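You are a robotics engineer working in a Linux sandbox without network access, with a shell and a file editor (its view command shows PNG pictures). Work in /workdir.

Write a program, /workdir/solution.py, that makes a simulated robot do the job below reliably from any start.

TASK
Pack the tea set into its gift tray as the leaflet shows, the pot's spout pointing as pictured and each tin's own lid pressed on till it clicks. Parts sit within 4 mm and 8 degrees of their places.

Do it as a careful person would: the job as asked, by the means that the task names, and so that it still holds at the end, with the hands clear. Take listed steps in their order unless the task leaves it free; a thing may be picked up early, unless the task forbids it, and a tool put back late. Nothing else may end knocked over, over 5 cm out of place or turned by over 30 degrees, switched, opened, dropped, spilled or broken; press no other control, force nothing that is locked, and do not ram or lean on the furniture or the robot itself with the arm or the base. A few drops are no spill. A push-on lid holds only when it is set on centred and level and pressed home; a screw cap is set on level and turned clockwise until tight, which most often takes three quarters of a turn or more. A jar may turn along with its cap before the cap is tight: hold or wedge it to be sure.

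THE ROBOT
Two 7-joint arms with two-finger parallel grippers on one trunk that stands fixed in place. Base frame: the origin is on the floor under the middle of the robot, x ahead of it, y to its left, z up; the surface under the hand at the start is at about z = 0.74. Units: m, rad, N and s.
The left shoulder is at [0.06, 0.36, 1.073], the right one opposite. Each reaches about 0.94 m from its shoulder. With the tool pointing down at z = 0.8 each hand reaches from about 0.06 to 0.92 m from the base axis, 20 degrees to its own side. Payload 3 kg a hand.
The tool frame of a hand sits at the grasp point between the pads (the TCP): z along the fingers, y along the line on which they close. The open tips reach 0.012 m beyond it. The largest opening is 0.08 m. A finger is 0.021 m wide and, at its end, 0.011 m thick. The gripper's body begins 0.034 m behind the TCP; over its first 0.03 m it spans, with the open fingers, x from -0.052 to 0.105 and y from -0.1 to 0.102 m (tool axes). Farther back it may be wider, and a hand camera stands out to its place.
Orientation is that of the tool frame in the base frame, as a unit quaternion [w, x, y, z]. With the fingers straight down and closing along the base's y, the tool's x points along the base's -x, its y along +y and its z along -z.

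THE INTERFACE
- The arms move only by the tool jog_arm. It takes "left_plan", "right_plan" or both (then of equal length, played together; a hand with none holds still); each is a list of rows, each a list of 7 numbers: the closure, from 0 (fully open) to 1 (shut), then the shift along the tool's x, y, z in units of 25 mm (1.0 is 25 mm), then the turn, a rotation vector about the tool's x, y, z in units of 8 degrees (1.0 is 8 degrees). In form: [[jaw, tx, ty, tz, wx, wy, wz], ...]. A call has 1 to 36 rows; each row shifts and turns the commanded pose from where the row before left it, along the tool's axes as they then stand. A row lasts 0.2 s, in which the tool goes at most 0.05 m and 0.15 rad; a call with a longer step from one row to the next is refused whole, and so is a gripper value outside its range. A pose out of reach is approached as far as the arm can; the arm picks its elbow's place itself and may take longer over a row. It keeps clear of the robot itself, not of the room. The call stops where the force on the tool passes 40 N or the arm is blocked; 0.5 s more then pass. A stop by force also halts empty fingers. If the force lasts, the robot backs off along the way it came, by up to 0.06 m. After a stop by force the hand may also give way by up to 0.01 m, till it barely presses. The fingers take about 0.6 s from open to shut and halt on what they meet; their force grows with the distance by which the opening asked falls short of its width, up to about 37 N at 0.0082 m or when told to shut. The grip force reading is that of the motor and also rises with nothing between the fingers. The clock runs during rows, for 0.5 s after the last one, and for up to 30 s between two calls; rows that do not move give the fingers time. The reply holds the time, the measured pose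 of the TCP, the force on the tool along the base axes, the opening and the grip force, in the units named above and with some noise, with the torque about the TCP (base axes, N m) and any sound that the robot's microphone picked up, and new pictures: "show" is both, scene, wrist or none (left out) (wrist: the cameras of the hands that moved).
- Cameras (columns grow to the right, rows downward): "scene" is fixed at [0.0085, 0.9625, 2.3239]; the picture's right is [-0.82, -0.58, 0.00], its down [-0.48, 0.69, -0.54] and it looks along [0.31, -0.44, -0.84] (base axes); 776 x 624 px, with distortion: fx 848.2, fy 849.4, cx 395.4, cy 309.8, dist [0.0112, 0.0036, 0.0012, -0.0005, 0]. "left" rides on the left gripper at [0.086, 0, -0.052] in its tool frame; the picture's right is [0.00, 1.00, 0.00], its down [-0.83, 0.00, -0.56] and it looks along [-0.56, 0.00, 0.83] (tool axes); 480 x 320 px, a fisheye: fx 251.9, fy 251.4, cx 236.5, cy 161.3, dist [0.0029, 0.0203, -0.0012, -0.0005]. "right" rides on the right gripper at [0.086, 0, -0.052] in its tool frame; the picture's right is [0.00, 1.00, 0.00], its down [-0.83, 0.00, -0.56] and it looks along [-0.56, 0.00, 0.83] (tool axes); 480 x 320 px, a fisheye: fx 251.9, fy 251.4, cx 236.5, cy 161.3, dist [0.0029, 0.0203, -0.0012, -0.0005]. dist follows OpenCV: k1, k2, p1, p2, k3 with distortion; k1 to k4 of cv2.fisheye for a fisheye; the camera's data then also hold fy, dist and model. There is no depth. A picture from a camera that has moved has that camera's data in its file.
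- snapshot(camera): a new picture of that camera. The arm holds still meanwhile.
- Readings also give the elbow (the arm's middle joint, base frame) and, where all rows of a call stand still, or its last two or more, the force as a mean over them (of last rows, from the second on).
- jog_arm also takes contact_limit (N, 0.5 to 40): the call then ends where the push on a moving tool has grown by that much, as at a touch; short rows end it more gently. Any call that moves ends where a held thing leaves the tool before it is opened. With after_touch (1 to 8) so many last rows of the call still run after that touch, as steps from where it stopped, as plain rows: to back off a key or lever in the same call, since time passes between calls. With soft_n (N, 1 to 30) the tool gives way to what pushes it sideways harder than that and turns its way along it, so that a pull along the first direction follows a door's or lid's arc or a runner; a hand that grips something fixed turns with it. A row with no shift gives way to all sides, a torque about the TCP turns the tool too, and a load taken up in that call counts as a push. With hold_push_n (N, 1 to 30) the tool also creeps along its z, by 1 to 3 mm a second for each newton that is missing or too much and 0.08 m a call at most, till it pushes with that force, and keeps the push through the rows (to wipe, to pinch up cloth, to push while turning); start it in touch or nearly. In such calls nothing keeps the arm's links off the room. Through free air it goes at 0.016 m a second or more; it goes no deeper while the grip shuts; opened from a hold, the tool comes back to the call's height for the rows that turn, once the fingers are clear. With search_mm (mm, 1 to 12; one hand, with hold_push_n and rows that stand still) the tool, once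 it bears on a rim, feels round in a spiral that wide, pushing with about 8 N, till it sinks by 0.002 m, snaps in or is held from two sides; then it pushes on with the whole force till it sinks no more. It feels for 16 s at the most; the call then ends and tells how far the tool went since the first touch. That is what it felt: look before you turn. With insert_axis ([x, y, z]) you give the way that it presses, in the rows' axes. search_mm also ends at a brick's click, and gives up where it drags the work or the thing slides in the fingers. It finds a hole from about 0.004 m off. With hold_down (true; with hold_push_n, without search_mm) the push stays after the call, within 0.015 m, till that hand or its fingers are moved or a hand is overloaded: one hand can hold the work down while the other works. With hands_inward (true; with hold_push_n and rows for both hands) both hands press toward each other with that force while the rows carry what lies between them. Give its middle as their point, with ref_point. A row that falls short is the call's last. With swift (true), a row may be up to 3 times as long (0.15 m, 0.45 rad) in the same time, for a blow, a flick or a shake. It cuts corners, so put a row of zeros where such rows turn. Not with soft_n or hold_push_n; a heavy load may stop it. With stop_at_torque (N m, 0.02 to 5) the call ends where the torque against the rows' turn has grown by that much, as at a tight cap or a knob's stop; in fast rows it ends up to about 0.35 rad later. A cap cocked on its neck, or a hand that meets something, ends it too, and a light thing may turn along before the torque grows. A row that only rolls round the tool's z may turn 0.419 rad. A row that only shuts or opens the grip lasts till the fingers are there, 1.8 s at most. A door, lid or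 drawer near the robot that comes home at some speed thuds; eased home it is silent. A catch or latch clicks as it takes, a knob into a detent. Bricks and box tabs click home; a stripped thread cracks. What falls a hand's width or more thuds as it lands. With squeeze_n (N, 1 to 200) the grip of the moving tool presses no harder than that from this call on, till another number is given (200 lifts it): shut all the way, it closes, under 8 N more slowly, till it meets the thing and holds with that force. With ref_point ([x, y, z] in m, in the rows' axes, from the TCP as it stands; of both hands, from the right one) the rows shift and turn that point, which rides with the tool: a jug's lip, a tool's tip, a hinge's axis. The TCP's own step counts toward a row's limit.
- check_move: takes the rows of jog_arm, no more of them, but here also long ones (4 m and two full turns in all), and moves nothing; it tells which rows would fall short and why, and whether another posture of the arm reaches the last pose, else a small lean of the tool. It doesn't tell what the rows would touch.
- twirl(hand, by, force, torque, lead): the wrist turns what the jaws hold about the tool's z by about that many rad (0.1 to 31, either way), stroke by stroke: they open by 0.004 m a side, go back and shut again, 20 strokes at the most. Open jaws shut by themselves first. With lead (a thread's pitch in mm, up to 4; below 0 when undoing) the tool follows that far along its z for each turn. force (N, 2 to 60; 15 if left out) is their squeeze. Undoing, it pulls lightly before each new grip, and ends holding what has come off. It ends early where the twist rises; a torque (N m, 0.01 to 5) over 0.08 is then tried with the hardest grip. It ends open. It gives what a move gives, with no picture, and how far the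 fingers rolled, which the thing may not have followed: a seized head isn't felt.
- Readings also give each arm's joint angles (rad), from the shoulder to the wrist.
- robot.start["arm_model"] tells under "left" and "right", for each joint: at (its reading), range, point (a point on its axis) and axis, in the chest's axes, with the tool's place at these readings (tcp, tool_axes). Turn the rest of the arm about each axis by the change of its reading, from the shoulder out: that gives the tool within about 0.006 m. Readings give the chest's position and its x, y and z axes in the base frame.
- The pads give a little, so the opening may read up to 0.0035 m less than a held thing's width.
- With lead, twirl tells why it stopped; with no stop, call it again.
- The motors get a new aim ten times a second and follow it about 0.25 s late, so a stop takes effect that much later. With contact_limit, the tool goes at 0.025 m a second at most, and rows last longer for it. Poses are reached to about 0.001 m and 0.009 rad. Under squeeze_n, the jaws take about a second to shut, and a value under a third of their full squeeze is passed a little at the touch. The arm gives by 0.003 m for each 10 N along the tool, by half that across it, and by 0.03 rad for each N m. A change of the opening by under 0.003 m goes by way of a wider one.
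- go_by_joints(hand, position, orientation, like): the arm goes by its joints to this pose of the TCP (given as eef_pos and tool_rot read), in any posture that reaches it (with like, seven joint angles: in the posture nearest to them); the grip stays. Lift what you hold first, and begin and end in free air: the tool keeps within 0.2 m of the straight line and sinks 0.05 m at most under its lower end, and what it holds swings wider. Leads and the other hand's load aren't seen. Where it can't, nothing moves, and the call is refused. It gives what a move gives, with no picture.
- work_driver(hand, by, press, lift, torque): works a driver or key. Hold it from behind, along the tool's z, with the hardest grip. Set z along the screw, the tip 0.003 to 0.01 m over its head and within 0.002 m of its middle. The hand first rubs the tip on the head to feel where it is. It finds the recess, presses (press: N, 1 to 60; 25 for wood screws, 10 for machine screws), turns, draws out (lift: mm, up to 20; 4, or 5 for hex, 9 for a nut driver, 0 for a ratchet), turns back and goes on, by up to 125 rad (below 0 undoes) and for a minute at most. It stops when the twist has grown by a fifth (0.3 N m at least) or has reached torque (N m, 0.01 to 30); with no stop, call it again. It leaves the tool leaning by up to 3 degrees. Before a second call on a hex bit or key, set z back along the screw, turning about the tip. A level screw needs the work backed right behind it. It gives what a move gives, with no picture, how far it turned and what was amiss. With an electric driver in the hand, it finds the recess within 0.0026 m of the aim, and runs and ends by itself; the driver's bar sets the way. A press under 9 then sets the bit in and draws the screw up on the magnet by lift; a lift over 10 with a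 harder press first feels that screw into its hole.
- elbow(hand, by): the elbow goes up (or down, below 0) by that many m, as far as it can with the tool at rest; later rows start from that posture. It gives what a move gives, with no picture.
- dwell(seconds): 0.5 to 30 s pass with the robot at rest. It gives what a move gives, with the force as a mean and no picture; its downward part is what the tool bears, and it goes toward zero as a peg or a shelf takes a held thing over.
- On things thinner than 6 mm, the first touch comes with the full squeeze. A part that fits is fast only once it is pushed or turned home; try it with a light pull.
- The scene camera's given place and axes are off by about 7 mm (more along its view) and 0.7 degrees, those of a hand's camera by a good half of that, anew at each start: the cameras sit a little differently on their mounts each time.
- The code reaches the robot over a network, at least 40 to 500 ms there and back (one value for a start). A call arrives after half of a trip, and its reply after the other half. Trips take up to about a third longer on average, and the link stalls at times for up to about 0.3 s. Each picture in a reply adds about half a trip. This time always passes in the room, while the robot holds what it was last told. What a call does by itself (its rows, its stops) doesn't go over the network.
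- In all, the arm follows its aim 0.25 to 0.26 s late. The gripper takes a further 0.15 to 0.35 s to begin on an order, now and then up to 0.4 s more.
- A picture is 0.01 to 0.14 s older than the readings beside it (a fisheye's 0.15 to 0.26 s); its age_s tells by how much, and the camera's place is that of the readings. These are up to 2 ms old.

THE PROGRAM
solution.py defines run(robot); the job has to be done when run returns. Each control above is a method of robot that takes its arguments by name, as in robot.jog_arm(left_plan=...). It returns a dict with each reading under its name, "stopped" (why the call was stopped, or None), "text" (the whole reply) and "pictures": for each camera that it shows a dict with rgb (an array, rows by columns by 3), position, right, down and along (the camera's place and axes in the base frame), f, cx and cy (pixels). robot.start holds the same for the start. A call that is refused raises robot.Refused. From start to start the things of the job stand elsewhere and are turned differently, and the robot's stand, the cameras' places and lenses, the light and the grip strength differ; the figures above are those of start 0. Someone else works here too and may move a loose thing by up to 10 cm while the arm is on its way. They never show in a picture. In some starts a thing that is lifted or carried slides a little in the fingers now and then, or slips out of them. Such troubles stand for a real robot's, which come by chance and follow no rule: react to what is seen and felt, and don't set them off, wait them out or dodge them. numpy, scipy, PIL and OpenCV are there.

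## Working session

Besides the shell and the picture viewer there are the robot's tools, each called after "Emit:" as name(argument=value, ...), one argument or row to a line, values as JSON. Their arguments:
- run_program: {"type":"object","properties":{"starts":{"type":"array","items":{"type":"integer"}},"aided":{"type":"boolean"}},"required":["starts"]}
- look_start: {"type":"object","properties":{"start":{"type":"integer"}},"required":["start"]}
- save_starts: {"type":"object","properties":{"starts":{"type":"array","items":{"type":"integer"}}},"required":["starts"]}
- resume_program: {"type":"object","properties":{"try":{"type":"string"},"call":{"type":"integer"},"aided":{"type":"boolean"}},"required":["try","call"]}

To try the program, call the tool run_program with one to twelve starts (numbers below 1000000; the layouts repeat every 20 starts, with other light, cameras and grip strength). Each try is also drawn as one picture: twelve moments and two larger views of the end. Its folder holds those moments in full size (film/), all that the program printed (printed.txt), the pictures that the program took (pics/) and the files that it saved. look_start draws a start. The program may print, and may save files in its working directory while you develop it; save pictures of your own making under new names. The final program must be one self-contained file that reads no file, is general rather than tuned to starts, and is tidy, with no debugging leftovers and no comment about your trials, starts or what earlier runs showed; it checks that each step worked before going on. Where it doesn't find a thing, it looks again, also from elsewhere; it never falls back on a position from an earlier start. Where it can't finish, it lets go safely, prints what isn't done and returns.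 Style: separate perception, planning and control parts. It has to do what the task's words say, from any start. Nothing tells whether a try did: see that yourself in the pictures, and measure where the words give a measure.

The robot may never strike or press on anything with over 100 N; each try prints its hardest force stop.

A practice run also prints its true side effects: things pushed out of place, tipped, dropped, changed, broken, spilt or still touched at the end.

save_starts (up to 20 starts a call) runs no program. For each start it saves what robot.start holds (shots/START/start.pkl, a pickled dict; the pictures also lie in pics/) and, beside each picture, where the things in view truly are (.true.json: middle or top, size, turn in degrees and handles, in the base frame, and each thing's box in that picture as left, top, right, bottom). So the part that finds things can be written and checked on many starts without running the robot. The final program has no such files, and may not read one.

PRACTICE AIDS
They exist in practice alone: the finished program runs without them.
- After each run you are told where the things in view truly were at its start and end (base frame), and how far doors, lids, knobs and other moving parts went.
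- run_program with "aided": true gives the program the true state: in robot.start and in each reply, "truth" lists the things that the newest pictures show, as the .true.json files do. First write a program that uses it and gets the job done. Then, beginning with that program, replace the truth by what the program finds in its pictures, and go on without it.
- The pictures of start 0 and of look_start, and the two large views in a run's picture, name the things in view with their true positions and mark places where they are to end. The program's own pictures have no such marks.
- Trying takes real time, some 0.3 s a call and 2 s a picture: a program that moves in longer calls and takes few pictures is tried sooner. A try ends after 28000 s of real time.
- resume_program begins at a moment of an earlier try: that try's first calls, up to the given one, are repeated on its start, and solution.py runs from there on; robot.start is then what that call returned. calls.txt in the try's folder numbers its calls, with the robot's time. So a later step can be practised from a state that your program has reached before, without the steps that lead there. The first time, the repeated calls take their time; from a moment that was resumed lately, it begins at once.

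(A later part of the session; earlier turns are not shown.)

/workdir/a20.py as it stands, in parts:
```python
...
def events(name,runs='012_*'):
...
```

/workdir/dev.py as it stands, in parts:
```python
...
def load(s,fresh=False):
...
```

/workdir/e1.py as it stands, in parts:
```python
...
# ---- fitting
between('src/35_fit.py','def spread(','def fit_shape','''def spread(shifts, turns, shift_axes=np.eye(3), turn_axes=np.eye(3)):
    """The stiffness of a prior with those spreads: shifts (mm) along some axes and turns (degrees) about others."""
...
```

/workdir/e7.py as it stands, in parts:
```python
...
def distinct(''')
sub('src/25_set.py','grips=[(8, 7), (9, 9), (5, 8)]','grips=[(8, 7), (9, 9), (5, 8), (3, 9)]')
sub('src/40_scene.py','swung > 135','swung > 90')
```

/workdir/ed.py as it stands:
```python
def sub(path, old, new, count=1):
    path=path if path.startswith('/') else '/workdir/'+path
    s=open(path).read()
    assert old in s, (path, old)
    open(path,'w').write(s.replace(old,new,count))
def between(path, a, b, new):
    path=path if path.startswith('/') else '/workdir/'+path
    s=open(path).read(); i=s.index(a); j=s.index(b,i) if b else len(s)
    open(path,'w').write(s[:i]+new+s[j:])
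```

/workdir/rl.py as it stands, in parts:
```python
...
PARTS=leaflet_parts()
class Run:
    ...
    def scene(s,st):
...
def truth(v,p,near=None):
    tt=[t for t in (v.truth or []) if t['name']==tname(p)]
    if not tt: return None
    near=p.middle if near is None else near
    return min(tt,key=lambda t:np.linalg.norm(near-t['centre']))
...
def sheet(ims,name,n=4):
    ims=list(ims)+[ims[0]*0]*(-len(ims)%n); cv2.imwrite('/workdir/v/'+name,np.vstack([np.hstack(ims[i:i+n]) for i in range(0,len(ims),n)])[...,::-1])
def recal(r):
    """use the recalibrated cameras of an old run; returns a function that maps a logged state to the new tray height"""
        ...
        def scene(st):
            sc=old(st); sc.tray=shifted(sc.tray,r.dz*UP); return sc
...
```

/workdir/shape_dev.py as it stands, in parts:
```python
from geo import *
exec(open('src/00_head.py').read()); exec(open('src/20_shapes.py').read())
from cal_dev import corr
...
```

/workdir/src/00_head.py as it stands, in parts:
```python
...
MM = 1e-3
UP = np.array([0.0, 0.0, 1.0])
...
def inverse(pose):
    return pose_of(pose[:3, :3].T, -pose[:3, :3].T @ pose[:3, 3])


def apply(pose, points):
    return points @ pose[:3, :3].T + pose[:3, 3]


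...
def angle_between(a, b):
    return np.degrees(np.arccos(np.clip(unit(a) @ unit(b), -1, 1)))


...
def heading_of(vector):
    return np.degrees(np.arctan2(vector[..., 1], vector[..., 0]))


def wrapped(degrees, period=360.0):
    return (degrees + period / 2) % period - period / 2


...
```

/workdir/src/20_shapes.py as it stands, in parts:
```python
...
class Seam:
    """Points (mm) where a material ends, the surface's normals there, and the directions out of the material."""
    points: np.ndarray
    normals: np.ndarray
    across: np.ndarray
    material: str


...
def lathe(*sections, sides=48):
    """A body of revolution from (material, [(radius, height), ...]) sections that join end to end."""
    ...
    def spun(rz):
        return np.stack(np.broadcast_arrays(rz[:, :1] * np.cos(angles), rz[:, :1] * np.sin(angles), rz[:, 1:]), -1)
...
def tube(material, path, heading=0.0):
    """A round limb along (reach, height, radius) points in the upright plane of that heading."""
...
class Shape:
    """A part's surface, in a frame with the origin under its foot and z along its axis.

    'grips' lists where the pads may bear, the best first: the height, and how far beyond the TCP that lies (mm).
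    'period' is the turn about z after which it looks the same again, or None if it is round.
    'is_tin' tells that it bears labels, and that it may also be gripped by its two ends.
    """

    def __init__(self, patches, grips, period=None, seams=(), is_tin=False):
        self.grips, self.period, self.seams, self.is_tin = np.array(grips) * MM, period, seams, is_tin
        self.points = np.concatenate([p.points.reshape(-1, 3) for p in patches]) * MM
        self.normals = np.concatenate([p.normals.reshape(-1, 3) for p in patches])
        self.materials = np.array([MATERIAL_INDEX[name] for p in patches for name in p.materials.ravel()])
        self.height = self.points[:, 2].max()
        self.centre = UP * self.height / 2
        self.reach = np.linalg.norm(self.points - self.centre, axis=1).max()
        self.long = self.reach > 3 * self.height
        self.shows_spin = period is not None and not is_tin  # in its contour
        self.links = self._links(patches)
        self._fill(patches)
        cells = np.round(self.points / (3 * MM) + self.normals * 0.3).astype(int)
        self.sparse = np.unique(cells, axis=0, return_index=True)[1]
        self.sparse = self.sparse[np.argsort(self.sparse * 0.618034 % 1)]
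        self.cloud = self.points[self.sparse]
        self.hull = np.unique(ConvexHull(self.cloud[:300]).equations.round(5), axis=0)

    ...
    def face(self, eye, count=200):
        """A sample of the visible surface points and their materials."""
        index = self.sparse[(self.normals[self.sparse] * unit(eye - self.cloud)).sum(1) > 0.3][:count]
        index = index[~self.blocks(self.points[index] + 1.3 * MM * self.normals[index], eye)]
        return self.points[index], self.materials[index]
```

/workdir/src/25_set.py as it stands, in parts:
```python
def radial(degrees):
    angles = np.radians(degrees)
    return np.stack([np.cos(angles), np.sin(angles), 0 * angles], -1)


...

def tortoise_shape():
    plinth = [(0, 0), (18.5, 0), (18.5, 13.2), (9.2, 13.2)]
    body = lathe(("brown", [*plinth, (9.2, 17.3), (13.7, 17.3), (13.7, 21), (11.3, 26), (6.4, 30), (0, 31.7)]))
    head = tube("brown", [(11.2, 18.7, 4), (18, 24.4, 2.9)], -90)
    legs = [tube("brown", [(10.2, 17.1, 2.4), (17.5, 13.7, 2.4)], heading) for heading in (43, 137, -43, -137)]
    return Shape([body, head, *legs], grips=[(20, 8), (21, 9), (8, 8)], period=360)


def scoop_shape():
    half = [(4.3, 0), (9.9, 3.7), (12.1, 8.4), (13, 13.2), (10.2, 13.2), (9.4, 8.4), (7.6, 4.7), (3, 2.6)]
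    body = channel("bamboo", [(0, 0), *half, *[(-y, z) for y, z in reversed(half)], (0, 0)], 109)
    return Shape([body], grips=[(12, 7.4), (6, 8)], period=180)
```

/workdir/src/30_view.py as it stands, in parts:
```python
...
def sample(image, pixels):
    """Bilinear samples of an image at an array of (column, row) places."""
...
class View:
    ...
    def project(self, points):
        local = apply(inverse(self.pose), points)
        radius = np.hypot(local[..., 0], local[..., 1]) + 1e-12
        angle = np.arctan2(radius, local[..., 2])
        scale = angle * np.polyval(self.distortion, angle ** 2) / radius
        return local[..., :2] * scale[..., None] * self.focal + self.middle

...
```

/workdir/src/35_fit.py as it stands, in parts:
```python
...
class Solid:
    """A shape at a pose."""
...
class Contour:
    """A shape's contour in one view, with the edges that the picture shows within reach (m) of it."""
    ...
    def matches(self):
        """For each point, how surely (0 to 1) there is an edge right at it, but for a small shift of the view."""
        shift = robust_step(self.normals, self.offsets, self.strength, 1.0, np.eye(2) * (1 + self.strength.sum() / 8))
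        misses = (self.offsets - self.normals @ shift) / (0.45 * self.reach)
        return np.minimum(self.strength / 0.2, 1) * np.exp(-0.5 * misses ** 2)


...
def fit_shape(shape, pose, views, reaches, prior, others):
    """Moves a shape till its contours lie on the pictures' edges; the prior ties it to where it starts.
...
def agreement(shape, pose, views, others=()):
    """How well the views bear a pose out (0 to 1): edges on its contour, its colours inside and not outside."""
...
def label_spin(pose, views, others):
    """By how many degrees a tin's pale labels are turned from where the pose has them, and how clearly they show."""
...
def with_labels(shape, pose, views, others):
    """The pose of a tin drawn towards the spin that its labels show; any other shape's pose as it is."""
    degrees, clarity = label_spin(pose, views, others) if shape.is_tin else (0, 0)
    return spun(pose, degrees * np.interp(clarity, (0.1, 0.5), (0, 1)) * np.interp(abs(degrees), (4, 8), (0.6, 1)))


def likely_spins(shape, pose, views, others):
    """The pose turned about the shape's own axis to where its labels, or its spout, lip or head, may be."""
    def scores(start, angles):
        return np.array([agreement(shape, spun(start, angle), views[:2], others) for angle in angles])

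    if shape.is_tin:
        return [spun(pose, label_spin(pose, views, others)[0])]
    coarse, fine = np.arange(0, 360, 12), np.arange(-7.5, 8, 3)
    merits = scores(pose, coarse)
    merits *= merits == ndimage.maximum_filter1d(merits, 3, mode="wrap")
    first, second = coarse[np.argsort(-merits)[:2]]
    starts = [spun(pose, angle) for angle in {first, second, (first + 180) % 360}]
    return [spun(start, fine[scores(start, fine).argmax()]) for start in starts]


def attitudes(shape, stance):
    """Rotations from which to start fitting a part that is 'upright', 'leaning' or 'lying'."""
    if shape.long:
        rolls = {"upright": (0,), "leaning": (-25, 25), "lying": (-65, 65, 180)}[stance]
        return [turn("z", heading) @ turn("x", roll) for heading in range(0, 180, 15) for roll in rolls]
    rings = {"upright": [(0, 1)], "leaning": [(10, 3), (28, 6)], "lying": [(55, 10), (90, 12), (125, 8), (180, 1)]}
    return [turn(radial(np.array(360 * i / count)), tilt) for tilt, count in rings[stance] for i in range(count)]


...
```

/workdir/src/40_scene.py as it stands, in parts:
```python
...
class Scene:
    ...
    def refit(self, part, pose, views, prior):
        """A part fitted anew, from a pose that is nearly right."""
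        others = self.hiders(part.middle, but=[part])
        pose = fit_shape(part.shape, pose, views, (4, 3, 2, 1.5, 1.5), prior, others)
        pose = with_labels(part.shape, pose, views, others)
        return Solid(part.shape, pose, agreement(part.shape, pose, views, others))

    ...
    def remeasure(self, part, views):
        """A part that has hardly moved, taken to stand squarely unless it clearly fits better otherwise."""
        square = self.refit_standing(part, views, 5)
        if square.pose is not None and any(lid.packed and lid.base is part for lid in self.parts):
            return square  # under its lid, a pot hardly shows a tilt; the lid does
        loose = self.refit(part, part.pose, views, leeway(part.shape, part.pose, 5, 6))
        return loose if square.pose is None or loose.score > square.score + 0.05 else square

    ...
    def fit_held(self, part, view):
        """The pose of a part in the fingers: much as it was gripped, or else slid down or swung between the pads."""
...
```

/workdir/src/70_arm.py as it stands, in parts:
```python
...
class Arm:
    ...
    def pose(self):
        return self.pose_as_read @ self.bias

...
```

```bash
cd /workdir && cat src/55_moves.py; grep -h -A6 "move tortoise" runs/01[45]*/dev.txt | grep -E "move tortoise|grip w" | cut -c1-140 | paste - - | awk '{$1=$1};1' | cut -c1-170
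```

```text
# ======================================================================================
# Planning: moves
# ======================================================================================

MOST_LEAN, PRESSING_LEAN = 62, 25  # degrees of the fingers from straight down: at all, and to press a lid on
MOST_ROLL = 13  # degrees of the closing line from level
FINGER_GAP = 3 * MM  # the least by which each open finger stands off a part


@dataclass
class Move:
    """One hand takes a part and sets it down at the target pose."""
    part: Part
    hand: str
    held: np.ndarray  # the part's pose in the tool frame
    width: float
    gaps: tuple  # how far each finger stands off, when taking and when leaving
    target: np.ndarray
    final: bool  # whether the target is the part's place in the tray

    @property
    def snaps(self):
        """Whether the move is to end with the click of a lid."""
        return self.final and self.part.clicks


def slant_costs(ups, most_lean=MOST_LEAN):
    """For upward directions in tool axes: a cost for the hand's lean and its closing line's; infinite past bounds."""
    lean = np.degrees(np.arccos(np.clip(-ups[..., 2], -1, 1)))
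    roll = np.degrees(np.arcsin(np.clip(abs(ups[..., 1]), 0, 1)))
    return np.where((lean < most_lean) & (roll < MOST_ROLL), lean / 12 + roll / 3, np.inf)


def room_costs(room):
    return np.where(room > 0, np.interp(room, (2, 4, 6, 10), (3, 1.2, 0.5, 0)), np.inf)


def reach_costs(body, tools):
    """A cost that grows as a joint nears its limit, at the poses or on the way down to them."""
    spare = body.solve(np.r_[tools, pose_of(position=0.06 * UP) @ tools]).reshape(2, -1).min(0)
    return np.where(spare > 0.04, np.interp(spare, (0.04, 0.15, 0.4), (4, 1.5, 0)), np.inf)


def repeat_costs(tools, failed):
    """A cost for each likeness to a tool pose that has failed."""
    return sum(1.5 * np.exp(-((tools - pose)[:, :3] ** 2 @ (3, 3, 3, 1000)).sum(1)) for pose in failed)


def grasp_attitudes(shape, pose):
    """Tool axes, in the shape's frame, that close across its axis, and those that close along it."""
    tilted = tilt_of(pose) > 3
    level = heading_of(np.cross(UP, pose[2, :3])) % 10 if tilted else 0
    headings = (0, 180) if shape.long else np.arange(0, 360, 10) + level
    pitches = np.arange(-180, 180, 5) if tilted else (0, -10, 10, -20, 20, -30, 30, 45)
    across = Rotation.from_euler("ZY", list(itertools.product(headings, pitches)), degrees=True).as_matrix() @ DOWN
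    ends = list(itertools.product(headings, (-90, 90)))
    along = Rotation.from_euler("ZX", ends, degrees=True).as_matrix() @ DOWN
    return [rotations[np.isfinite(slant_costs(pose[2, :3] @ rotations))] for rotations in (across, along)]


def grasps_of(shape, pose):
    """The grasps that suit a shape at that pose: tool poses in the shape's frame, their widths and their costs."""
    across, along = grasp_attitudes(shape, pose)
    kinds = [(across, *grip) for grip in shape.grips] + [(along, shape.height / 2, 5 * MM)] * shape.is_tin
    tools, widths, costs = [], [], []
    for rank, (rotations, height, depth) in enumerate(kinds):
        x, y, z = np.moveaxis((shape.cloud - height * UP).astype(np.float32) @ rotations.astype(np.float32), -1, 0)
        swept = (abs(x) < 11.5 * MM) & (z < 12.5 * MM - depth)
        bearing = swept & (abs(x) < 6 * MM) & (abs(z) < 4 * MM)
        near, far = (y * swept).max(1), (-y * swept).max(1)
        good = ((np.maximum(near, far) < (abs(y) * bearing).max(1) + 1.5 * MM) & (abs(near - far) < 1.5 * MM)
                & (z.min(1) + depth > -31 * MM) & (near + far < OPENING - 4 * FINGER_GAP))
        tools += [pose_of(rotation, height * UP - depth * rotation[:, 2]) for rotation in rotations[good]]
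        widths.append((near + far)[good])
        costs.append(rank + abs(rotations[good, 2, 0]))
    return np.reshape(tools, (-1, 4, 4)), np.concatenate(widths), np.concatenate(costs)


def stances_of(pose):
    """The rotations in which to set a part down, with their costs: upright, or at least more nearly so."""
    tilt = tilt_of(pose)
    axes = [unit(np.cross(UP, pose[2, :3]))] if 1 < tilt < 170 else radial(np.arange(0, 360, 60))
    leans = [lean for lean in (12, 24, 60, 90, 105) if 35 < tilt - lean < 2 * MOST_LEAN - 10]
    return [(np.eye(3), 0)] + [(turn(axis, -lean), lean / 5) for axis in axes for lean in leans]


def distinct(poses):
    """The indices of the different poses, and for each pose its number among those."""
    keys = poses[:, :3].round(4).reshape(-1, 12) @ np.sqrt(np.arange(2, 14))
    return np.unique(keys.round(9), return_index=True, return_inverse=True)[1:]


class Planner:
    """Chooses the next move: straight into the tray if it can, else by way of a free spot on the board."""

    def __init__(self, scene, bodies):
        self.scene, self.bodies = scene, bodies
        self.hand = None  # the one that is out over the table
        self.carried = None  # the move whose part is in that hand
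        self.failed = {hand: [] for hand in bodies}  # tool poses of moves that came to nothing

    def takes(self, part, terrain):
        """The grasps for which there is room where the part lies, with their widths, costs and margins."""
        if self.carried:
            return [np.array([value]) for value in (inverse(self.carried.held), self.carried.width, 0, 2)]
        grasps, widths, costs = grasps_of(part.shape, part.pose)
        sag = (part.cloud[:, 2] - self.scene.ground(part.cloud)).min()
        sag = 0 if self.scene.on_tray(part) else np.clip(sag, -3 * MM, 3 * MM)
        tools = shifted(part.pose, -sag * UP) @ grasps
        room = terrain.room(tools, widths + 2 * FINGER_GAP)
        costs = costs + slant_costs(tools[:, 2, :3]) + room_costs(room)
        return [values[room > 0] for values in (grasps, widths, costs, room)]

    def best_move(self, part, targets, penalties, final):
        """The cheapest pairing of a grasp and a target for which there is room and reach at both ends."""
        terrain = Terrain(self.scene, self.scene.known(but=[part]))
        grasps, widths, costs, rooms = self.takes(part, terrain)
        if not len(grasps) or not len(targets):
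            return None
        taking = part.pose @ grasps
        ups, which = np.unique(targets[:, 2, :3].round(6), axis=0, return_inverse=True)
        alike = targets[:, :3, :3].reshape(-1, 9) @ (taking[:, :3, :1] * grasps[:, None, :3, 0]).reshape(-1, 9).T
        slants = slant_costs(ups @ grasps[:, :3, :3], PRESSING_LEAN if final and part.clicks else MOST_LEAN)
        pairs = (costs + slants.T)[which] + penalties[:, None] + 0.2 * (1 - alike)
        order = np.flatnonzero(np.isfinite(pairs))
        order = order[np.argsort(pairs.flat[order])[:30000]]
        for first in range(0, len(order), 3000):
            target, grasp = np.unravel_index(order[first:first + 3000], pairs.shape)
            leaving = targets[target] @ grasps[grasp]
            index, back = distinct(leaving)
            room = terrain.room(leaving[index], widths[grasp][index] + 2 * FINGER_GAP)[back]
            total = pairs[target, grasp] + room_costs(room)
            fitting = np.argsort(total)[:(room > 0).sum()]
            for group in np.split(fitting, [300]):
                hand, best = self.best_reach(taking[grasp[group]], leaving[group], total[group])
                if hand:
                    k = group[best]
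                    gaps = [FINGER_GAP + (margin - 2) * MM / 2 for margin in (rooms[grasp[k]], room[k])]
                    held, width = inverse(grasps[grasp[k]]), widths[grasp[k]]
                    return Move(part, hand, held, width, gaps, targets[target[k]], final)
        return None

    def best_reach(self, taking, leaving, costs):
        """The hand and the index of the pair of tool poses that cost least with reach counted in, or Nones."""
        best, least = (None, None), np.inf
        if len(costs):
            tools = np.r_[taking, leaving]
            index, back = distinct(tools)
            for hand in [self.hand] if self.carried else HANDS:
                extra = reach_costs(self.bodies[hand], tools[index]) + repeat_costs(tools[index], self.failed[hand])
                total = costs + extra[back].reshape(2, -1).sum(0) + 0.8 * (hand != self.hand)
                if total.min() < least:
                    best, least = (hand, total.argmin()), total.min()
        return best

    def into_tray(self, part):
        goal = self.scene.goal(part)
        if any(overlapping(Solid(part.shape, goal), other) for other in self.scene.known(but=[part, part.base])):
            return None
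        targets = np.array([spun(goal, angle) for angle in range(0, 360, part.shape.period or 10)])
        return self.best_move(part, targets, np.zeros(len(targets)), final=True)

    def free_spots(self, part, shun):
        """Places on the board that have room, and that a hand which can pack the part reaches; with their costs."""
        scene, plan = self.scene, self.scene.plan
        heights = Terrain(scene, scene.known(but=[part])).heights[2]
        level = abs(heights - scene.board_top) < MM
        inset, clear = (cv2.distanceTransform(mask.astype(np.uint8), cv2.DIST_L2, 3) * plan.cell
                        for mask in (level, heights < scene.board_top + MM))
        goal = scene.goal(part)[:3, 3]
        costs = 50 * np.clip(0.08 - clear, 0, None) + 3 * np.linalg.norm(plan.xy - goal[:2], axis=-1)
        costs[inset < np.hypot(*part.shape.cloud[:, :2].T).max() + 12 * MM] = np.inf
        for point in shun:
            costs += 60 * np.clip(0.12 - np.linalg.norm(plan.xy - point[:2], axis=-1), 0, None)
        packers = [body for body in self.bodies.values() if body.reaches(goal + 0.03 * UP)]
        spots = []
        while len(spots) < 20 and np.isfinite(costs.min()):
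            cost, spot = costs.min(), np.r_[plan.xy.reshape(-1, 2)[costs.argmin()], scene.board_top]
            costs[np.linalg.norm(plan.xy - spot[:2], axis=-1) < 0.035] = np.inf
            if any(body.reaches(spot + 0.03 * UP) for body in packers):
                spots.append((spot, cost))
        return spots

    def onto_board(self, part, shun=()):
        """A move that leaves a part at a free spot: more nearly upright if it can, else as it lies."""
        move = self.to_free_spot(part, stances_of(part.pose), shun)
        if move is None and tilt_of(part.pose) > 45:
            return self.to_free_spot(part, [(part.pose[:3, :3], 0)], [*shun, part.middle])
        return move

    def to_free_spot(self, part, stances, shun):
        wanted = heading_of(self.scene.goal(part)[:3, 0])
        spare = 4 * MM if self.carried else 0  # the fingers may reach past a part that has slid in them
        spots, targets, penalties = self.free_spots(part, shun), [], []
        for (stance, penalty), angle in itertools.product(stances, range(-180, 180, 20)):
            rotation = turn("z", wanted + angle) @ stance
            lowest = ((part.shape.cloud - part.shape.centre) @ rotation[2]).min()
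            targets += [placed(part.shape, rotation, spot + (spare - lowest) * UP) for spot, _ in spots]
            penalties += [cost + penalty + abs(wrapped(angle, part.shape.period or 1)) / 90 for _, cost in spots]
        return self.best_move(part, np.array(targets), np.array(penalties), final=False)

    def hemmed_in_by(self, part):
        """A part beside the tray that could hardly be taken once this one is packed, if there is one."""
        packed = [other for other in self.scene.known(but=[part]) if not self.scene.astray(other)]
        goal = self.scene.goal(part)
        for other in self.scene.around(goal[:3, 3], [part, *packed], 0.16):
            coming = Solid(part.shape, shifted(goal, 8 * MM * unit(other.middle - goal[:3, 3]) + 3 * MM * UP))
            before, after = Terrain(self.scene, packed), Terrain(self.scene, [*packed, coming])
            if not len(self.takes(other, after)[0]) and len(self.takes(other, before)[0]):
                return other
        return None

    def next_move(self, part):
        """The move that brings a part nearer to being packed, which may be to clear another out of its way."""
        goal = self.scene.goal(part)[:3, 3]
        later = self.hemmed_in_by(part)
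        move = later and self.onto_board(later, shun=[goal, later.middle]) or self.into_tray(part)
        neighbours = [other for point in (goal, part.middle) for other in self.scene.around(point, but=[part])
                      if self.scene.astray(other)]
        neighbours.sort(key=lambda other: min(np.linalg.norm(other.middle - point) for point in (goal, part.middle)))
        if move is None and not any(self.scene.on_tray(other) for other in neighbours):
            move = self.onto_board(part, shun=[part.middle] if tilt_of(part.pose) < 10 else [])
        for other in neighbours:
            move = move or self.onto_board(other, shun=[goal, part.middle])
        return move
927 move tortoise left final from [0.52 0.48] pitch -0>0 head -45>50 w 33.2 gaps (7.0,7.0) 939 grip w 25.7 f 12.5
969 move tortoise left final from [0.7 0.33] pitch 0>0 head 178>-160 w 32.0 gaps (7.0,7.0) 990 grip w 25.5 f 13.9
895 move tortoise left final from [0.59 0.24] pitch -0>0 head -48>50 w 33.2 gaps (7.0,7.0) 909 grip w 25.8 f 13.9
1138 move tortoise left final from [0.75 0.34] pitch -0>0 head -19>-40 w 33.9 gaps (7.0,7.0) 1149 grip w 25.5 f 12.8
888 move tortoise left final from [0.66 0.5 ] pitch -0>0 head -74>11 w 29.6 gaps (7.0,7.0) 908 grip w 25.6 f 13.3
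907 move tortoise left final from [0.63 0.44] pitch -0>0 head 19>-40 w 33.9 gaps (7.0,7.0) 919 grip w 25.0 f 13.6
896 move tortoise left final from [0.33 0.37] pitch 30>30 head -80>-140 w 32.6 gaps (7.0,7.0) 912 grip w 26.1 f 12.0
853 move tortoise left final from [0.59 0.3 ] pitch 0>0 head 82>-150 w 33.4 gaps (7.0,7.0) 869 grip w 25.4 f 15.8
1134 move tortoise left final from [0.75 0.34] pitch -0>0 head -9>160 w 32.0 gaps (7.0,7.0) 1147 grip w 25.6 f 14.2
956 move tortoise left SPOT [0.58 0.18] from [0.63 0.46] pitch 9>35 head -61>82 w 37.4 gaps (7.0,7.0) 971 grip w 31.0 f 12.8
1021 move tortoise left final from [0.58 0.18] pitch -0>0 head -33>-40 w 33.9 gaps (7.0,7.0) 1033 grip w 25.1 f 13.7
1440 move tortoise left final from [0.7 0.19] pitch -0>0 head -163>-180 w 27.0 gaps (7.0,7.0) 1454 grip w 25.8 f 14.1
1278 move tortoise right final from [0.55 0.14] pitch 0>0 head -156>-40 w 33.9 gaps (7.0,7.0) 1298 grip w 25.3 f 14.7
1098 move tortoise left final from [0.7 0.33] pitch 0>0 head -173>-150 w 34.0 gaps (7.0,7.0) 1114 grip w 25.7 f 13.3
1076 move tortoise left final from [0.57 0.39] pitch 10>10 head -61>10 w 28.7 gaps (7.0,7.0) 1088 grip w 35.6 f 13.5
1119 move tortoise left final from [0.56 0.39] pitch 0>0 head 100>170 w 30.1 gaps (7.0,7.0) 1131 grip w 25.5 f 13.7
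1132 move tortoise left final from [0.47 0.44] pitch 0>0 head -60>140 w 34.4 gaps (7.0,7.0) 1210 move tortoise left final from [0.4 0.43] pitch 10>10 head 19>-130 w 33.8 
1225 grip w 25.7 f 15.8 1181 move tortoise left final from [0.75 0.34] pitch 0>0 head -119>50 w 33.8 gaps (7.0,7.0)
1195 grip w 26.0 f 12.9 919 move tortoise left SPOT [ 0.5 -0.12] from [0.63 0.46] pitch -4>25 head -66>76 w 37.4 gaps (7.0,7.0)
930 grip w 31.1 f 14.0 964 move tortoise left final from [ 0.5 -0.11] pitch 0>0 head -36>-30 w 34.0 gaps (7.0,7.0)
976 grip w 25.7 f 13.7 1012 move tortoise left final from [0.6 0.29] pitch 0>0 head 45>-130 w 33.8 gaps (7.0,7.0)
1023 grip w 25.3 f 15.6 1505 move tortoise left final from [0.39 0.12] pitch -10>-10 head -163>-170 w 28.7 gaps (7.0,7.0)
1526 grip w 25.5 f 15.6 1199 move tortoise left final from [0.61 0.39] pitch -0>0 head 37>21 w 32.5 gaps (7.0,7.0)
1214 grip w 25.8 f 13.0 1035 move tortoise left final from [0.71 0.3 ] pitch 0>0 head -8>50 w 33.8 gaps (7.0,7.0)
1049 grip w 25.7 f 11.9 1081 move tortoise right final from [0.54 0.14] pitch 0>0 head -146>-30 w 34.0 gaps (7.0,7.0)
1098 grip w 25.8 f 12.0 999 move tortoise left final from [0.66 0.66] pitch -0>0 head 50>-40 w 34.4 gaps (7.0,7.0)
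1011 grip w 25.7 f 13.0 1017 move tortoise right SPOT [ 0.42 -0.07] from [0.63 0.22] pitch 16>40 head 177>93 w 38.3 gaps (7.0,7.0)
1033 grip w 31.6 f 11.2 1078 move tortoise right final from [ 0.42 -0.07] pitch 0>0 head -132>-130 w 33.8 gaps (7.0,7.0)
1097 grip w 25.9 f 12.0 1016 move tortoise left final from [0.65 0.34] pitch -0>0 head -15>-130 w 33.8 gaps (7.0,7.0)
1026 grip w 25.7 f 13.5 1078 move tortoise right final from [0.49 0.27] pitch 0>0 head -33>-40 w 34.4 gaps (7.0,7.0)
1096 grip w 25.5 f 13.8
```

```bash
cd /workdir && cat src/70_arm.py src/52_room.py
```

```text
# ======================================================================================
# Control: the arms
# ======================================================================================

class Setback(Exception):
    """A step that did not go as planned; the job goes on from a fresh look."""


class Slipped(Setback):
    pass


class Bumped(Setback):
    pass


class OutOfReach(Setback):
    pass


class TrayMoved(Setback):
    pass


class Arm:
    """Moves one hand along poses and keeps its latest readings."""

    SHIFT_UNIT, TURN_UNIT, MOST_ROWS = 0.025, np.radians(8), 36
    FAST, LADEN, CAREFUL, GUARDED, SLOW, CREEP = 0.045, 0.03, 0.012, 0.005, 0.003, 0.0012  # metres per row

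    def __init__(self, robot, hand):
        self.robot, self.hand = robot, hand
        self.readings = dict(robot.start)
        self.heard = ""
        self.knocks = 0  # moves that the robot broke off because the arm ran into something
        self.jaw = 0.0
        self.bias = np.eye(4)  # from the tool's pose as read to its pose as the latest picture has it
        self.body = Kinematics(robot.start, hand)
        self.camera = Camera(inverse(self.pose) @ given_pose(robot.start["pictures"][hand]))

    def reading(self, name):
        return self.readings[f"{self.hand}_{name}"]

    def _call(self, control, **arguments):
        try:
            reply = control(**arguments)
        except self.robot.Refused as refusal:
            raise OutOfReach(str(refusal)) from refusal
        self.readings.update(reply)
        self.heard += str(reply.get("heard", ""))
        return reply

    @property
    def pose_as_read(self):
        w, x, y, z = self.reading("tool_rot")
        return pose_of(Rotation.from_quat([x, y, z, w]).as_matrix(), self.reading("eef_pos"))

    @property
    def pose(self):
        return self.pose_as_read @ self.bias

    @property
    def width(self):
        return self.reading("grip_width")

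    def heard_click(self):
        return "snap" in self.heard or "click" in self.heard

    def _rows(self, path, stride, start=None, swivel=0.13):
        rows, here = [], self.pose if start is None else start
        for goal in path:
            rotation, shift = here[:3, :3], goal[:3, 3] - here[:3, 3]
            spin = Rotation.from_matrix(rotation.T @ goal[:3, :3]).as_rotvec()
            count = int(np.ceil(max(np.linalg.norm(shift) / stride, np.linalg.norm(spin) / swivel) - 1e-6))
            for _ in range(count):
                rows.append([self.jaw, *rotation.T @ shift / count / self.SHIFT_UNIT, *spin / count / self.TURN_UNIT])
                rotation = rotation @ Rotation.from_rotvec(spin / count).as_matrix()
            here = goal
        return [[float(value) for value in row] for row in rows]

    def _still(self, count):
        return [[float(self.jaw), 0.0, 0.0, 0.0, 0.0, 0.0, 0.0]] * count

    def _play(self, rows, **options):
        """Runs the rows. Returns whether they ended at a touch, and raises a Setback on any other stop."""
        for first in range(0, len(rows), self.MOST_ROWS):
            plan = {f"{self.hand}_plan": rows[first:first + self.MOST_ROWS]}
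            reason = self._call(self.robot.jog_arm, **plan, **options)["stopped"]
            if reason is None:
                continue
            if "as much as was asked" in reason:
                return True
            if "left the tool" in reason:
                raise Slipped("the part has left the fingers")
            self.knocks += 1
            raise Bumped(reason.split(";")[0])
        return False

    def can_follow(self, path):
        rows = self._rows(path, stride=1.0, swivel=1.0) + self._still(1)
        try:
            text = self.robot.check_move(**{f"{self.hand}_plan": rows})["text"]
        except self.robot.Refused:
            return False
        return "fall short" not in text

    def follow(self, *legs, settle=2):
        """Moves along legs, each a list of poses with its stride, pausing between them so as to cut no corner."""
        rows, here = [], self.pose
        for path, stride in legs:
            leg, here = self._rows(path, stride, here), path[-1]
            rows += self._still(1 if rows and leg else 0) + leg
        self._play(rows + self._still(settle))
        miss = inverse(here) @ self.pose
        if np.linalg.norm(miss[:3, 3]) > 0.012 or Rotation.from_matrix(miss[:3, :3]).magnitude() > 0.08:
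            raise OutOfReach(f"the {self.hand} hand fell short of its aim")

    def settle(self, rows=1):
        self._play(self._still(rows))

    def adjust(self, goal, tolerance=0.8 * MM):
        """Brings the hand to a pose close by, taking up the play of its joints."""
        for _ in range(3):
            miss = inverse(goal) @ self.pose
            if np.linalg.norm(miss[:3, 3]) < tolerance and Rotation.from_matrix(miss[:3, :3]).magnitude() < 0.015:
                return
            self.follow(([goal], self.CAREFUL), settle=1)

    def feel(self, goal, stride=CREEP, force=3.0):
        """Moves slowly towards a pose; tells whether it touched something on the way."""
        return self._play(self._rows([goal], stride), contact_limit=force)

    def open_to(self, width, wait=False):
        self.jaw = float(np.clip(1 - width / OPENING, 0, 1))
        if wait:
            self._play(self._still(3))

    def grip(self, force):
        self.jaw = 1.0
        self._play(self._still(3), squeeze_n=force)

    def push(self, force):
        """Presses along the fingers with that force."""
        self._play(self._still(10), hold_push_n=force)

    def rise(self, by, stride=CAREFUL):
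        self.follow(([shifted(self.pose, by * UP)], stride))

    def elbow_sway(self):
        """How far the elbow stands beside the upright plane through the shoulder and the wrist."""
        wrist = apply(self.pose, np.array([0, 0, -0.21])) - self.body.shoulder
        return abs(unit(np.cross(UP, wrist)) @ (self.reading("elbow") - self.body.shoulder))

    def raise_elbow(self):
        self._call(self.robot.elbow, hand=self.hand, by=0.3)

    def twisted(self):
        """Whether the upper arm has turned over, as it may when it passes through the upright."""
        return abs(self.reading("joint angles")[2]) > 1.3

    def untwist(self):
        """Goes by the joints to the resting pose, in the plain posture."""
        rest = self.body.rest
        x, y, z, w = Rotation.from_matrix(rest[:3, :3]).as_quat().tolist()
        self._call(self.robot.go_by_joints, hand=self.hand, position=rest[:3, 3].tolist(), orientation=[w, x, y, z],
                   like=self.body.plain_posture(rest[None])[0].tolist())

    def look(self):
        reply = self._call(self.robot.snapshot, camera=self.hand)
        view = View(reply["pictures"][self.hand], self.camera, self.width)
        self.bias = inverse(self.pose_as_read) @ view.tool
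        return view


def poses_of(legs):
    return [pose for path, _ in legs for pose in path]


class Rig:
    """Both arms: one works over the table while the other waits at the side."""

    def __init__(self, robot):
        self.arms = {hand: Arm(robot, hand) for hand in HANDS}
        self.out = set(HANDS)
        self.arm = self.arms["left"]
        self.scene = None

    def use(self, hand):
        for other in self.out - {hand}:
            self.park(other)
        self.arm, self.out = self.arms[hand], {hand}
        return self.arm

    def park(self, hand, move=None):
        """Takes a hand to its resting pose at the side, and the arm to its plain posture."""
        arm = self.arm = self.arms[hand]
        try:
            arm.follow(*self.route(arm.body.rest, move), settle=0)
        except OutOfReach:
            if arm.pose[2, 3] < arm.body.rest[2, 3] - 0.08:
                raise
            arm.untwist()
        if arm.twisted():
            arm.untwist()

    def terrain(self, but=()):
        return Terrain(self.scene, self.scene.known(but))

    def route(self, goal, move=None, start=None):
        """The legs of a free way to a pose, for the empty hand or for one that carries out a move."""
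        arm = self.arm
        start = arm.pose if start is None else start
        if self.scene is None:
            return [(arm.body.glide(start, goal), arm.FAST)]
        load = apply(move.held, move.part.shape.cloud[:300]) if move else None
        up, across, down = self.terrain([move.part] if move else []).route(arm.body, start, goal, arm.width, load)
        return [(up, arm.CAREFUL), (across, arm.LADEN if move else arm.FAST), (down, arm.CAREFUL)]

    def way_to(self, goal, move=None, onward=()):
        """A route that the arm is known to be able to follow, and to follow on from through some further poses."""
        arm = self.arm
        if arm.elbow_sway() > 0.1:
            arm.raise_elbow()
        for last_try in (not arm.twisted(), True):
            legs = self.route(goal, move)
            if arm.can_follow([*poses_of(legs), *onward]):
                return legs
            if last_try:
                raise OutOfReach(f"the {arm.hand} hand has no way to {goal[:3, 3].round(2)}")
            self.park(arm.hand, move)

    def approach(self, goal, move=None, onward=()):
        """Travels to a pose close above things, feeling its way on the last stretch down."""
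        self.arm.follow(*self.way_to(goal, move, onward)[:-1], settle=0)
        if self.arm.pose[2, 3] > goal[2, 3] + 3 * MM and self.arm.feel(goal, self.arm.GUARDED, force=5):
            raise Bumped("the hand met something on its way down")
        self.arm.settle()

    def look_at(self, point, distance, heading, pitch):
        """A view of a point, with the hand as much higher or as much more aslant as it needs; None if out of reach."""
        arm, mount = self.arm, self.arm.camera.mount
        rotation = attitude(heading, pitch)
        pose = pose_of(rotation, point - rotation @ (mount[:3, 3] + distance * mount[:3, 2]))
        sideways = radial(arm.body.bearing(point) + 90)
        poses = np.array([nudged(pose, np.r_[0, 0, 0, np.radians(lean) * sideways], point)
                          for lean in (0, 10, -10, 20, -20, 30, -30, 40)])
        if self.scene:
            poses[:, 2, 3] += np.maximum(self.terrain().rise(poses, OPENING), 0)
        if arm.jaw < 1:
            arm.open_to(OPENING)
        for pose in poses[arm.body.solve(poses) > 0.08][:2]:
            with suppress(OutOfReach):
                arm.follow(*self.way_to(pose))
                return arm.look()
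        return None


# ======================================================================================
# Planning: room for the hand
# ======================================================================================

def skin(boxes, spacing):
    """Points all over the surfaces of boxes."""
    points = []
    for low, high in boxes:
        axes = [np.linspace(a, b, 1 + int(np.ceil((b - a) / spacing))) for a, b in zip(low, high)]
        grid = np.stack(np.meshgrid(*axes), -1).reshape(-1, 3)
        points.append(grid[(np.isclose(grid, low) | np.isclose(grid, high)).any(1)])
    return np.concatenate(points).astype(np.float32)


PALM_SKIN = np.r_[skin(PALM_BOXES[[0, 3, 4]], 12 * MM), skin(PALM_BOXES[1:3], 18 * MM)]
FINGER_SKIN = skin(finger_boxes(0), 5.5 * MM)
FINGER_SIDES = np.repeat([1, -1], len(FINGER_SKIN) // 2)[:, None] * np.float32([0, 0.5, 0])


def hand_points(tools, openings):
    """Points on the fingers and on the rest of the hand, for each of a number of tool poses."""
    tools = np.asarray(tools, np.float32)
    fingers = FINGER_SKIN + np.float32(openings).reshape(-1, 1, 1) * FINGER_SIDES
    return [points @ tools[:, :3, :3].transpose(0, 2, 1) + tools[:, None, :3, 3] for points in (fingers, PALM_SKIN)]


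class Terrain:
    """The heights of the ground and of all that stands on it, widened by each of a few margins."""

    MARGINS = (2, 4, 6, 10, 20)  # mm

    def __init__(self, scene, solids):
        self.plan = scene.plan
        heights = (scene.ground(self.plan.xy) + scene.clutter()).astype(np.float32)
        for solid in solids:
            points = apply(solid.pose, solid.shape.points)
            np.maximum.at(heights, self.plan.index(points), points[:, 2])
        self.heights = {}
        for margin in self.MARGINS:
            size = 1 + 2 * round(margin * MM / self.plan.cell)
            self.heights[margin] = cv2.dilate(heights, cv2.getStructuringElement(cv2.MORPH_ELLIPSE, (size, size)))

    def headroom(self, points, margin):
        """The least height of each set of points over whatever lies within the margin of them."""
        return (points[..., 2] - self.heights[margin][self.plan.index(points)]).min(-1)

    def room(self, tools, openings):
        """For each tool pose, the widest margin (mm) that the fingers keep to their sides; 0 if the hand touches."""
        room = np.zeros(len(tools))
        for first in range(0, len(tools), 500):
            batch = slice(first, first + 500)
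            fingers, palm = hand_points(tools[batch], openings[batch])
            for margin, palm_margin in ((2, 4), (4, 6), (6, 6), (10, 6)):
                clear = (self.headroom(fingers, margin) > MM) & (self.headroom(palm, palm_margin) > 3 * MM)
                room[batch][clear] = margin
        return room

    def rise(self, tools, opening, load=None, margin=20, clearance=12 * MM):
        """How far each tool pose must rise for the hand, and the points that it holds, to pass over everything."""
        points = hand_points(tools, opening)
        if load is not None:
            points.append(np.array([apply(tool, load) for tool in tools]))
        return clearance - np.min([self.headroom(group, margin) for group in points], axis=0)

    def route(self, body, start, goal, opening, load=None):
        """The legs of a way from start to goal: straight up, across above everything, and straight down."""
        way = np.array([start, *body.glide(start, goal, fine=True)])
        cruise = (way[:, 2, 3] + self.rise(way, opening, load)).max()
        first, last = (shifted(pose, UP * max(cruise - pose[2, 3], 0)) for pose in (start, goal))
        return [first], body.glide(first, last), [goal]
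```

```bash
cd /workdir && grep -n -A8 "move tortoise" runs/015_start302/dev.txt | head -24 | cut -c1-170; python - <<'EOF'
from ed import *
sub('src/20_shapes.py','''    'is_tin' tells that it bears labels, and that it may also be gripped by its two ends.
    """

    def __init__(self, patches, grips, period=None, seams=(), is_tin=False):
        self.grips, self.period, self.seams, self.is_tin = np.array(grips) * MM, period, seams, is_tin
''','''    'is_tin' tells that it bears labels, and that it may also be gripped by its two ends.
    'trim' lists patches that show in pictures but are too slight to stop the pads.
    """

    def __init__(self, patches, grips, period=None, seams=(), is_tin=False, trim=()):
        self.grips, self.period, self.seams, self.is_tin = np.array(grips) * MM, period, seams, is_tin
        firm, patches = sum(p.materials.size for p in patches), [*patches, *trim]
''')
sub('src/20_shapes.py','np.unique(cells, axis=0, return_index=True)[1]','np.unique(cells[:firm], axis=0, return_index=True)[1]')
sub('src/20_shapes.py','"""Points (mm) where a material ends, the surface\'s normals there, and the directions out of the material."""','"""Points (mm) where a face or its material ends, the normals there, and the directions out of the face."""')
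between('src/25_set.py','def tortoise_shape','def scoop_shape','''def tortoise_shape():
    plinth = [(0, 0), (18.5, 0), (18.5, 13.8), (9.2, 13.8)]
    body = lathe(("brown", [*plinth, (9.2, 17.7), (13.9, 17.7), (13.7, 21), (11.1, 26), (7.3, 30), (0, 32)]))
    head = tube("brown", [(11.2, 19.3, 4.8), (18.2, 24.5, 2.8)], -90)
    legs = [tube("brown", [(10.2, 19.3, 3.1), (15.5, 14.7, 3.1)], heading) for heading in range(45, 360, 90)]
    ring = radial(np.arange(0, 360, 7.5))
    brink = Seam(18.5 * ring + 13.8 * UP, ring, np.tile(UP, (len(ring), 1)), "brown")
    return Shape([body, head], grips=[(20.5, 8), (21, 9), (8, 8)], period=360, seams=[brink], trim=legs)


''')
between('src/35_fit.py','def likely_spins','def attitudes','''def spin_merits(shape, pose, views, others, angles):
    """For turns of a pose about its own axis: by how many the contour's points with an edge outnumber the rest."""
    return np.array([sum((2 * Contour(shape, spun(pose, angle), view, 1.6 * MM, others, most=9999).matches() - 1).sum()
                         for view in views) for angle in angles])


def with_features(shape, pose, views, others):
    """The pose turned about its own axis to where the views show the spout, the lip, the head or the labels."""
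    if not shape.shows_spin or shape.long:
        return with_labels(shape, pose, views, others)
    angles = np.arange(-180, 180, 5)
    merits = spin_merits(shape, pose, views, others, angles) + 6 * np.exp(-0.5 * (angles / 12) ** 2)
    aside = wrapped(angles - angles[merits.argmax()])
    weights = np.exp((merits - merits.max()) / 5) * (abs(aside) < 12)
    return spun(pose, angles[merits.argmax()] + np.average(aside, weights=weights))


def likely_spins(shape, pose, views, others):
    """The pose turned about the shape's own axis to where its labels, or its spout, lip or head, may be."""
    if shape.is_tin:
        return [spun(pose, label_spin(pose, views, others)[0])]
    angles = np.arange(0, 360, 6)
    merits = spin_merits(shape, pose, views[:3], others, angles)
    merits[merits < ndimage.maximum_filter1d(merits, 7, mode="wrap")] = -np.inf
    first, second = angles[np.argsort(-merits)[:2]]
    return [spun(pose, angle) for angle in {first, second, (first + 180) % 360}]


''')
sub('src/40_scene.py','''        pose = with_labels(part.shape, pose, views, others)
        return Solid(part.shape, pose, agreement(part.shape, pose, views, others))''','''        turned = with_features(part.shape, pose, views, others)
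        if angle_between(turned[:3, 0], pose[:3, 0]) > 12:
            turned = fit_shape(part.shape, turned, views, (2, 1.5, 1.5), prior, others)
        return Solid(part.shape, turned, agreement(part.shape, turned, views, others))''')
EOF
cat > a81.py <<'EOF'
"""remeasure from wrong and nearly right spins"""
from rl import *
import sys,time
C=pickle.load(open('cache/a70.pkl','rb')); name=sys.argv[1]
r=None;out=[]
for n,c in enumerate(C):
    if c['name']!=name: continue
    if r is None or r.name!=c['run']: r=recal(Run(c['run']))
    e=r.events[c['ev']]; sc=r.scene(e['state']); p=sc.parts[e['part']]; vs=[r.view(i) for i in c['views']]
    err=lambda pose:wrapped(heading_of(pose[:3,0])-heading_of(c['pose'][:3,0])); x=[]; t0=time.time()
    for off in (0,7*(-1)**len(out),(65,-30,180,100)[len(out)%4]):
        p.pose=spun(c['pose'],off)
        if c['kind']=='held':
            if abs(off)>10: x.append(0); continue
            f=sc.fit_held(p,vs[0])
        else: f=sc.remeasure(p,vs)
        x.append(err(f.pose))
    out.append(dict(c,x=x,t=(time.time()-t0)/3,sc=f.score))
for key in sorted({(c['kind'],c['tray'],len(c['views'])) for c in out}):
    g=[c for c in out if (c['kind'],c['tray'],len(c['views']))==key]; X=np.array([c['x'] for c in g])
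    if len(X)>5: print(name,key,len(X),'t %.1f score %.2f'%(np.mean([c['t'] for c in g]),np.mean([c['sc'] for c in g])),'med',np.median(X,0),'rms',np.sqrt((np.clip(X,-12,12)**2).mean(0)),'max',abs(X).max(0),'n>5',(abs(X)>5).sum(0))
for c in out:
    if c['kind']!='held' and max(map(abs,c['x']))>5: print(c['run'],c['views'],c['tray'],np.array(c['x']))
EOF
(timeout 570 python a81.py jug > /tmp/j.txt &  timeout 570 python a81.py tortoise > /tmp/t.txt; wait) 2>&1 | tail; cat /tmp/j.txt /tmp/t.txt
```

```text
182:1076    move tortoise left final from [0.57 0.39] pitch 10>10 head -61>10 w 28.7 gaps (7.0,7.0)
183-1083    refit tortoise v98 0.70 moved (0.5,-0.6,-1.2) tilt 0 err(0.6,-2.1,-0.8) tilt 0/0 yaw 2
184-1086    feel touched False miss (-0.1,0.3,-1.7) F [-0.1, 0.5, -0.2]
185-1088    grip w 35.6 f 13.5
186-1091    SETBACK Bumped the fingers did not close on the tortoise as they should
187-1093 == look_around [0.57 0.39 0.78]
188-1103 == advance tortoise
189-1118    review tortoise v101 0.74 moved (-0.6,0.3,1.6) tilt 0 err(0.5,-1.6,0.7) tilt 0/0 yaw 1
190:1119    move tortoise left final from [0.56 0.39] pitch 0>0 head 100>170 w 30.1 gaps (7.0,7.0)
191-1125    refit tortoise v103 0.67 moved (0.4,0.5,-1.5) tilt 0 err(0.9,-1.1,-0.8) tilt 0/0 yaw 0
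192-1128    feel touched False miss (-0.1,0.1,0.6) F [-0.5, 0.0, 0.5]
193-1131    grip w 25.5 f 13.7
194-1152    held tortoise v104 0.28 moved (-0.4,0.2,0.8) tilt 1 err(-0.3,-1.0,-0.5) tilt 1/1 yaw 1
195-1152    track v104 True (1.2,-1.6,1.2) yaw -89.8
196-1160    feel touched True miss (-0.2,-1.2,7.4) F [0.0, 0.5, -0.5]
197-1167    track v105 True (0.2,0.5,0.1) yaw -89.8
198-1167    refit tortoise v105 0.56 moved (1.2,0.6,0.7) tilt 0 err(1.0,-0.5,0.4) tilt 0/0 yaw 1
jug ('held', True, 1) 26 t 0.1 score 0.68 med [0.01 0.34 0.  ] rms [0.24 5.96 0.  ] max [0.64 7.13 0.  ] n>5 [ 0 18  0]
jug ('refit', False, 2) 24 t 0.6 score 0.72 med [-0.02 -0.22  0.01] rms [2.64 2.68 2.38] max [6.1  5.56 7.03] n>5 [2 3 1]
jug ('refit', False, 3) 25 t 0.9 score 0.73 med [0.25 1.06 0.21] rms [2.44 2.11 1.76] max [4.92 4.4  3.35] n>5 [0 0 0]
jug ('refit', True, 1) 25 t 0.3 score 0.68 med [-0.18  0.23 -0.19] rms [1.78 1.65 1.71] max [3.6  3.44 3.55] n>5 [0 0 0]
jug ('refit', True, 2) 29 t 0.6 score 0.73 med [1.18 1.64 1.33] rms [1.98 2.12 2.09] max [4.22 4.8  4.18] n>5 [0 0 0]
014_start225 [48, 47] False [2.22 5.35 1.37]
014_start231 [45, 44] False [5.62 3.51 0.23]
015_start302 [50, 51] False [-6.1  -5.56 -7.03]
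015_start311 [46, 47] False [4.82 5.24 3.21]
tortoise ('held', True, 1) 26 t 0.1 score 0.48 med [0.28 1.17 0.  ] rms [0.71 2.24 0.  ] max [1.51 6.53 0.  ] n>5 [0 1 0]
tortoise ('refit', False, 2) 33 t 0.6 score 0.70 med [0.32 0.51 0.37] rms [0.69 0.77 0.72] max [1.6  1.59 1.69] n>5 [0 0 0]
tortoise ('refit', False, 3) 26 t 0.8 score 0.68 med [0.25 0.22 0.24] rms [2.38 2.33 2.31] max [11.82 11.56 11.32] n>5 [1 1 1]
tortoise ('refit', True, 1) 26 t 0.3 score 0.59 med [ 0.08 -0.01  0.28] rms [1.34 1.61 4.16] max [  3.74   4.09 171.79] n>5 [0 0 3]
tortoise ('refit', True, 2) 30 t 0.7 score 0.57 med [-0.1   0.17 -0.26] rms [0.95 0.83 0.88] max [3.06 1.48 1.84] n>5 [0 0 0]
014_start227 [93] True [ -0.64  -1.61 165.9 ]
015_start309 [123, 121, 122] False [11.82 11.56 11.32]
015_start309 [139] True [   3.74    4.09 -171.79]
015_start310 [121] True [-0.91 -3.65 96.86]
```

```bash
cd /workdir && cat > a82.py <<'EOF'
from rl import *
import sys
C=pickle.load(open('cache/a70.pkl','rb')); p=PARTS[2]
g=np.linspace(-32,32,380); X,Y=np.meshgrid(g,g); P=np.stack([X,Y,0*X+52.3],-1)*MM
ims=[]
for run,views in (('015_start302',[50,51]),('014_start225',[48,47]),('014_start231',[45,44]),('015_start311',[46,47])):
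    c=next(c for c in C if c['run']==run and c['views']==views and c['name']=='jug'); r=recal(Run(run))
    for i in views:
        v=r.view(i); im=np.clip(sample(v.rgb.astype(np.float32),v.project(apply(c['pose'],P)))/v.camera.grey*120,0,255).astype(np.uint8)
        k=Contour(p.shape,c['pose'],v,1.6*MM,most=9999); e=apply(inverse(c['pose']),v.eye); q=apply(inverse(c['pose']),k.points); m=k.matches()
        f=k.points+k.directions*(k.offsets/k.scale)[:,None]; f=apply(inverse(c['pose']),f)
        for qq,col in((q,(0,255,255)),(f,(255,0,0))):
            w=e+(qq-e)*((.0523-e[2])/(qq[:,2]-e[2]))[:,None]
            for a,mm_ in zip(w,m): cv2.circle(im,tuple(np.round((a[:2]/MM+32)/64*379).astype(int).tolist()),1,col,-1)
        A=np.arange(-15,16,5); print(run,i,spin_merits(p.shape,c['pose'],[v],[],A).round(0),truth(v,p,apply(c['pose'],p.shape.centre))['yaw'])
        cv2.putText(im,'%s v%d'%(run[-3:],i),(2,12),0,.42,(255,255,0),1); ims.append(im)
sheet(ims,'a.png',4)
EOF
python a82.py
```

```text
015_start302 50 [ 99. 109. 114. 106. 101.  98.  96.] -90.0
015_start302 51 [78. 85. 83. 80. 83. 84. 83.] -90.0
014_start225 48 [ 79.  83.  96.  96.  96. 102. 101.] 22.0
014_start225 47 [106. 111. 110. 126. 118. 115. 118.] 22.0
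014_start231 45 [ 87.  77.  80.  96. 101.  92.  92.] 6.0
014_start231 44 [65. 64. 71. 70. 71. 69. 71.] 6.0
015_start311 46 [71. 71. 73. 77. 82. 78. 74.] 6.0
015_start311 47 [ 92.  81.  81.  98. 104.  97.  92.] 6.0
```

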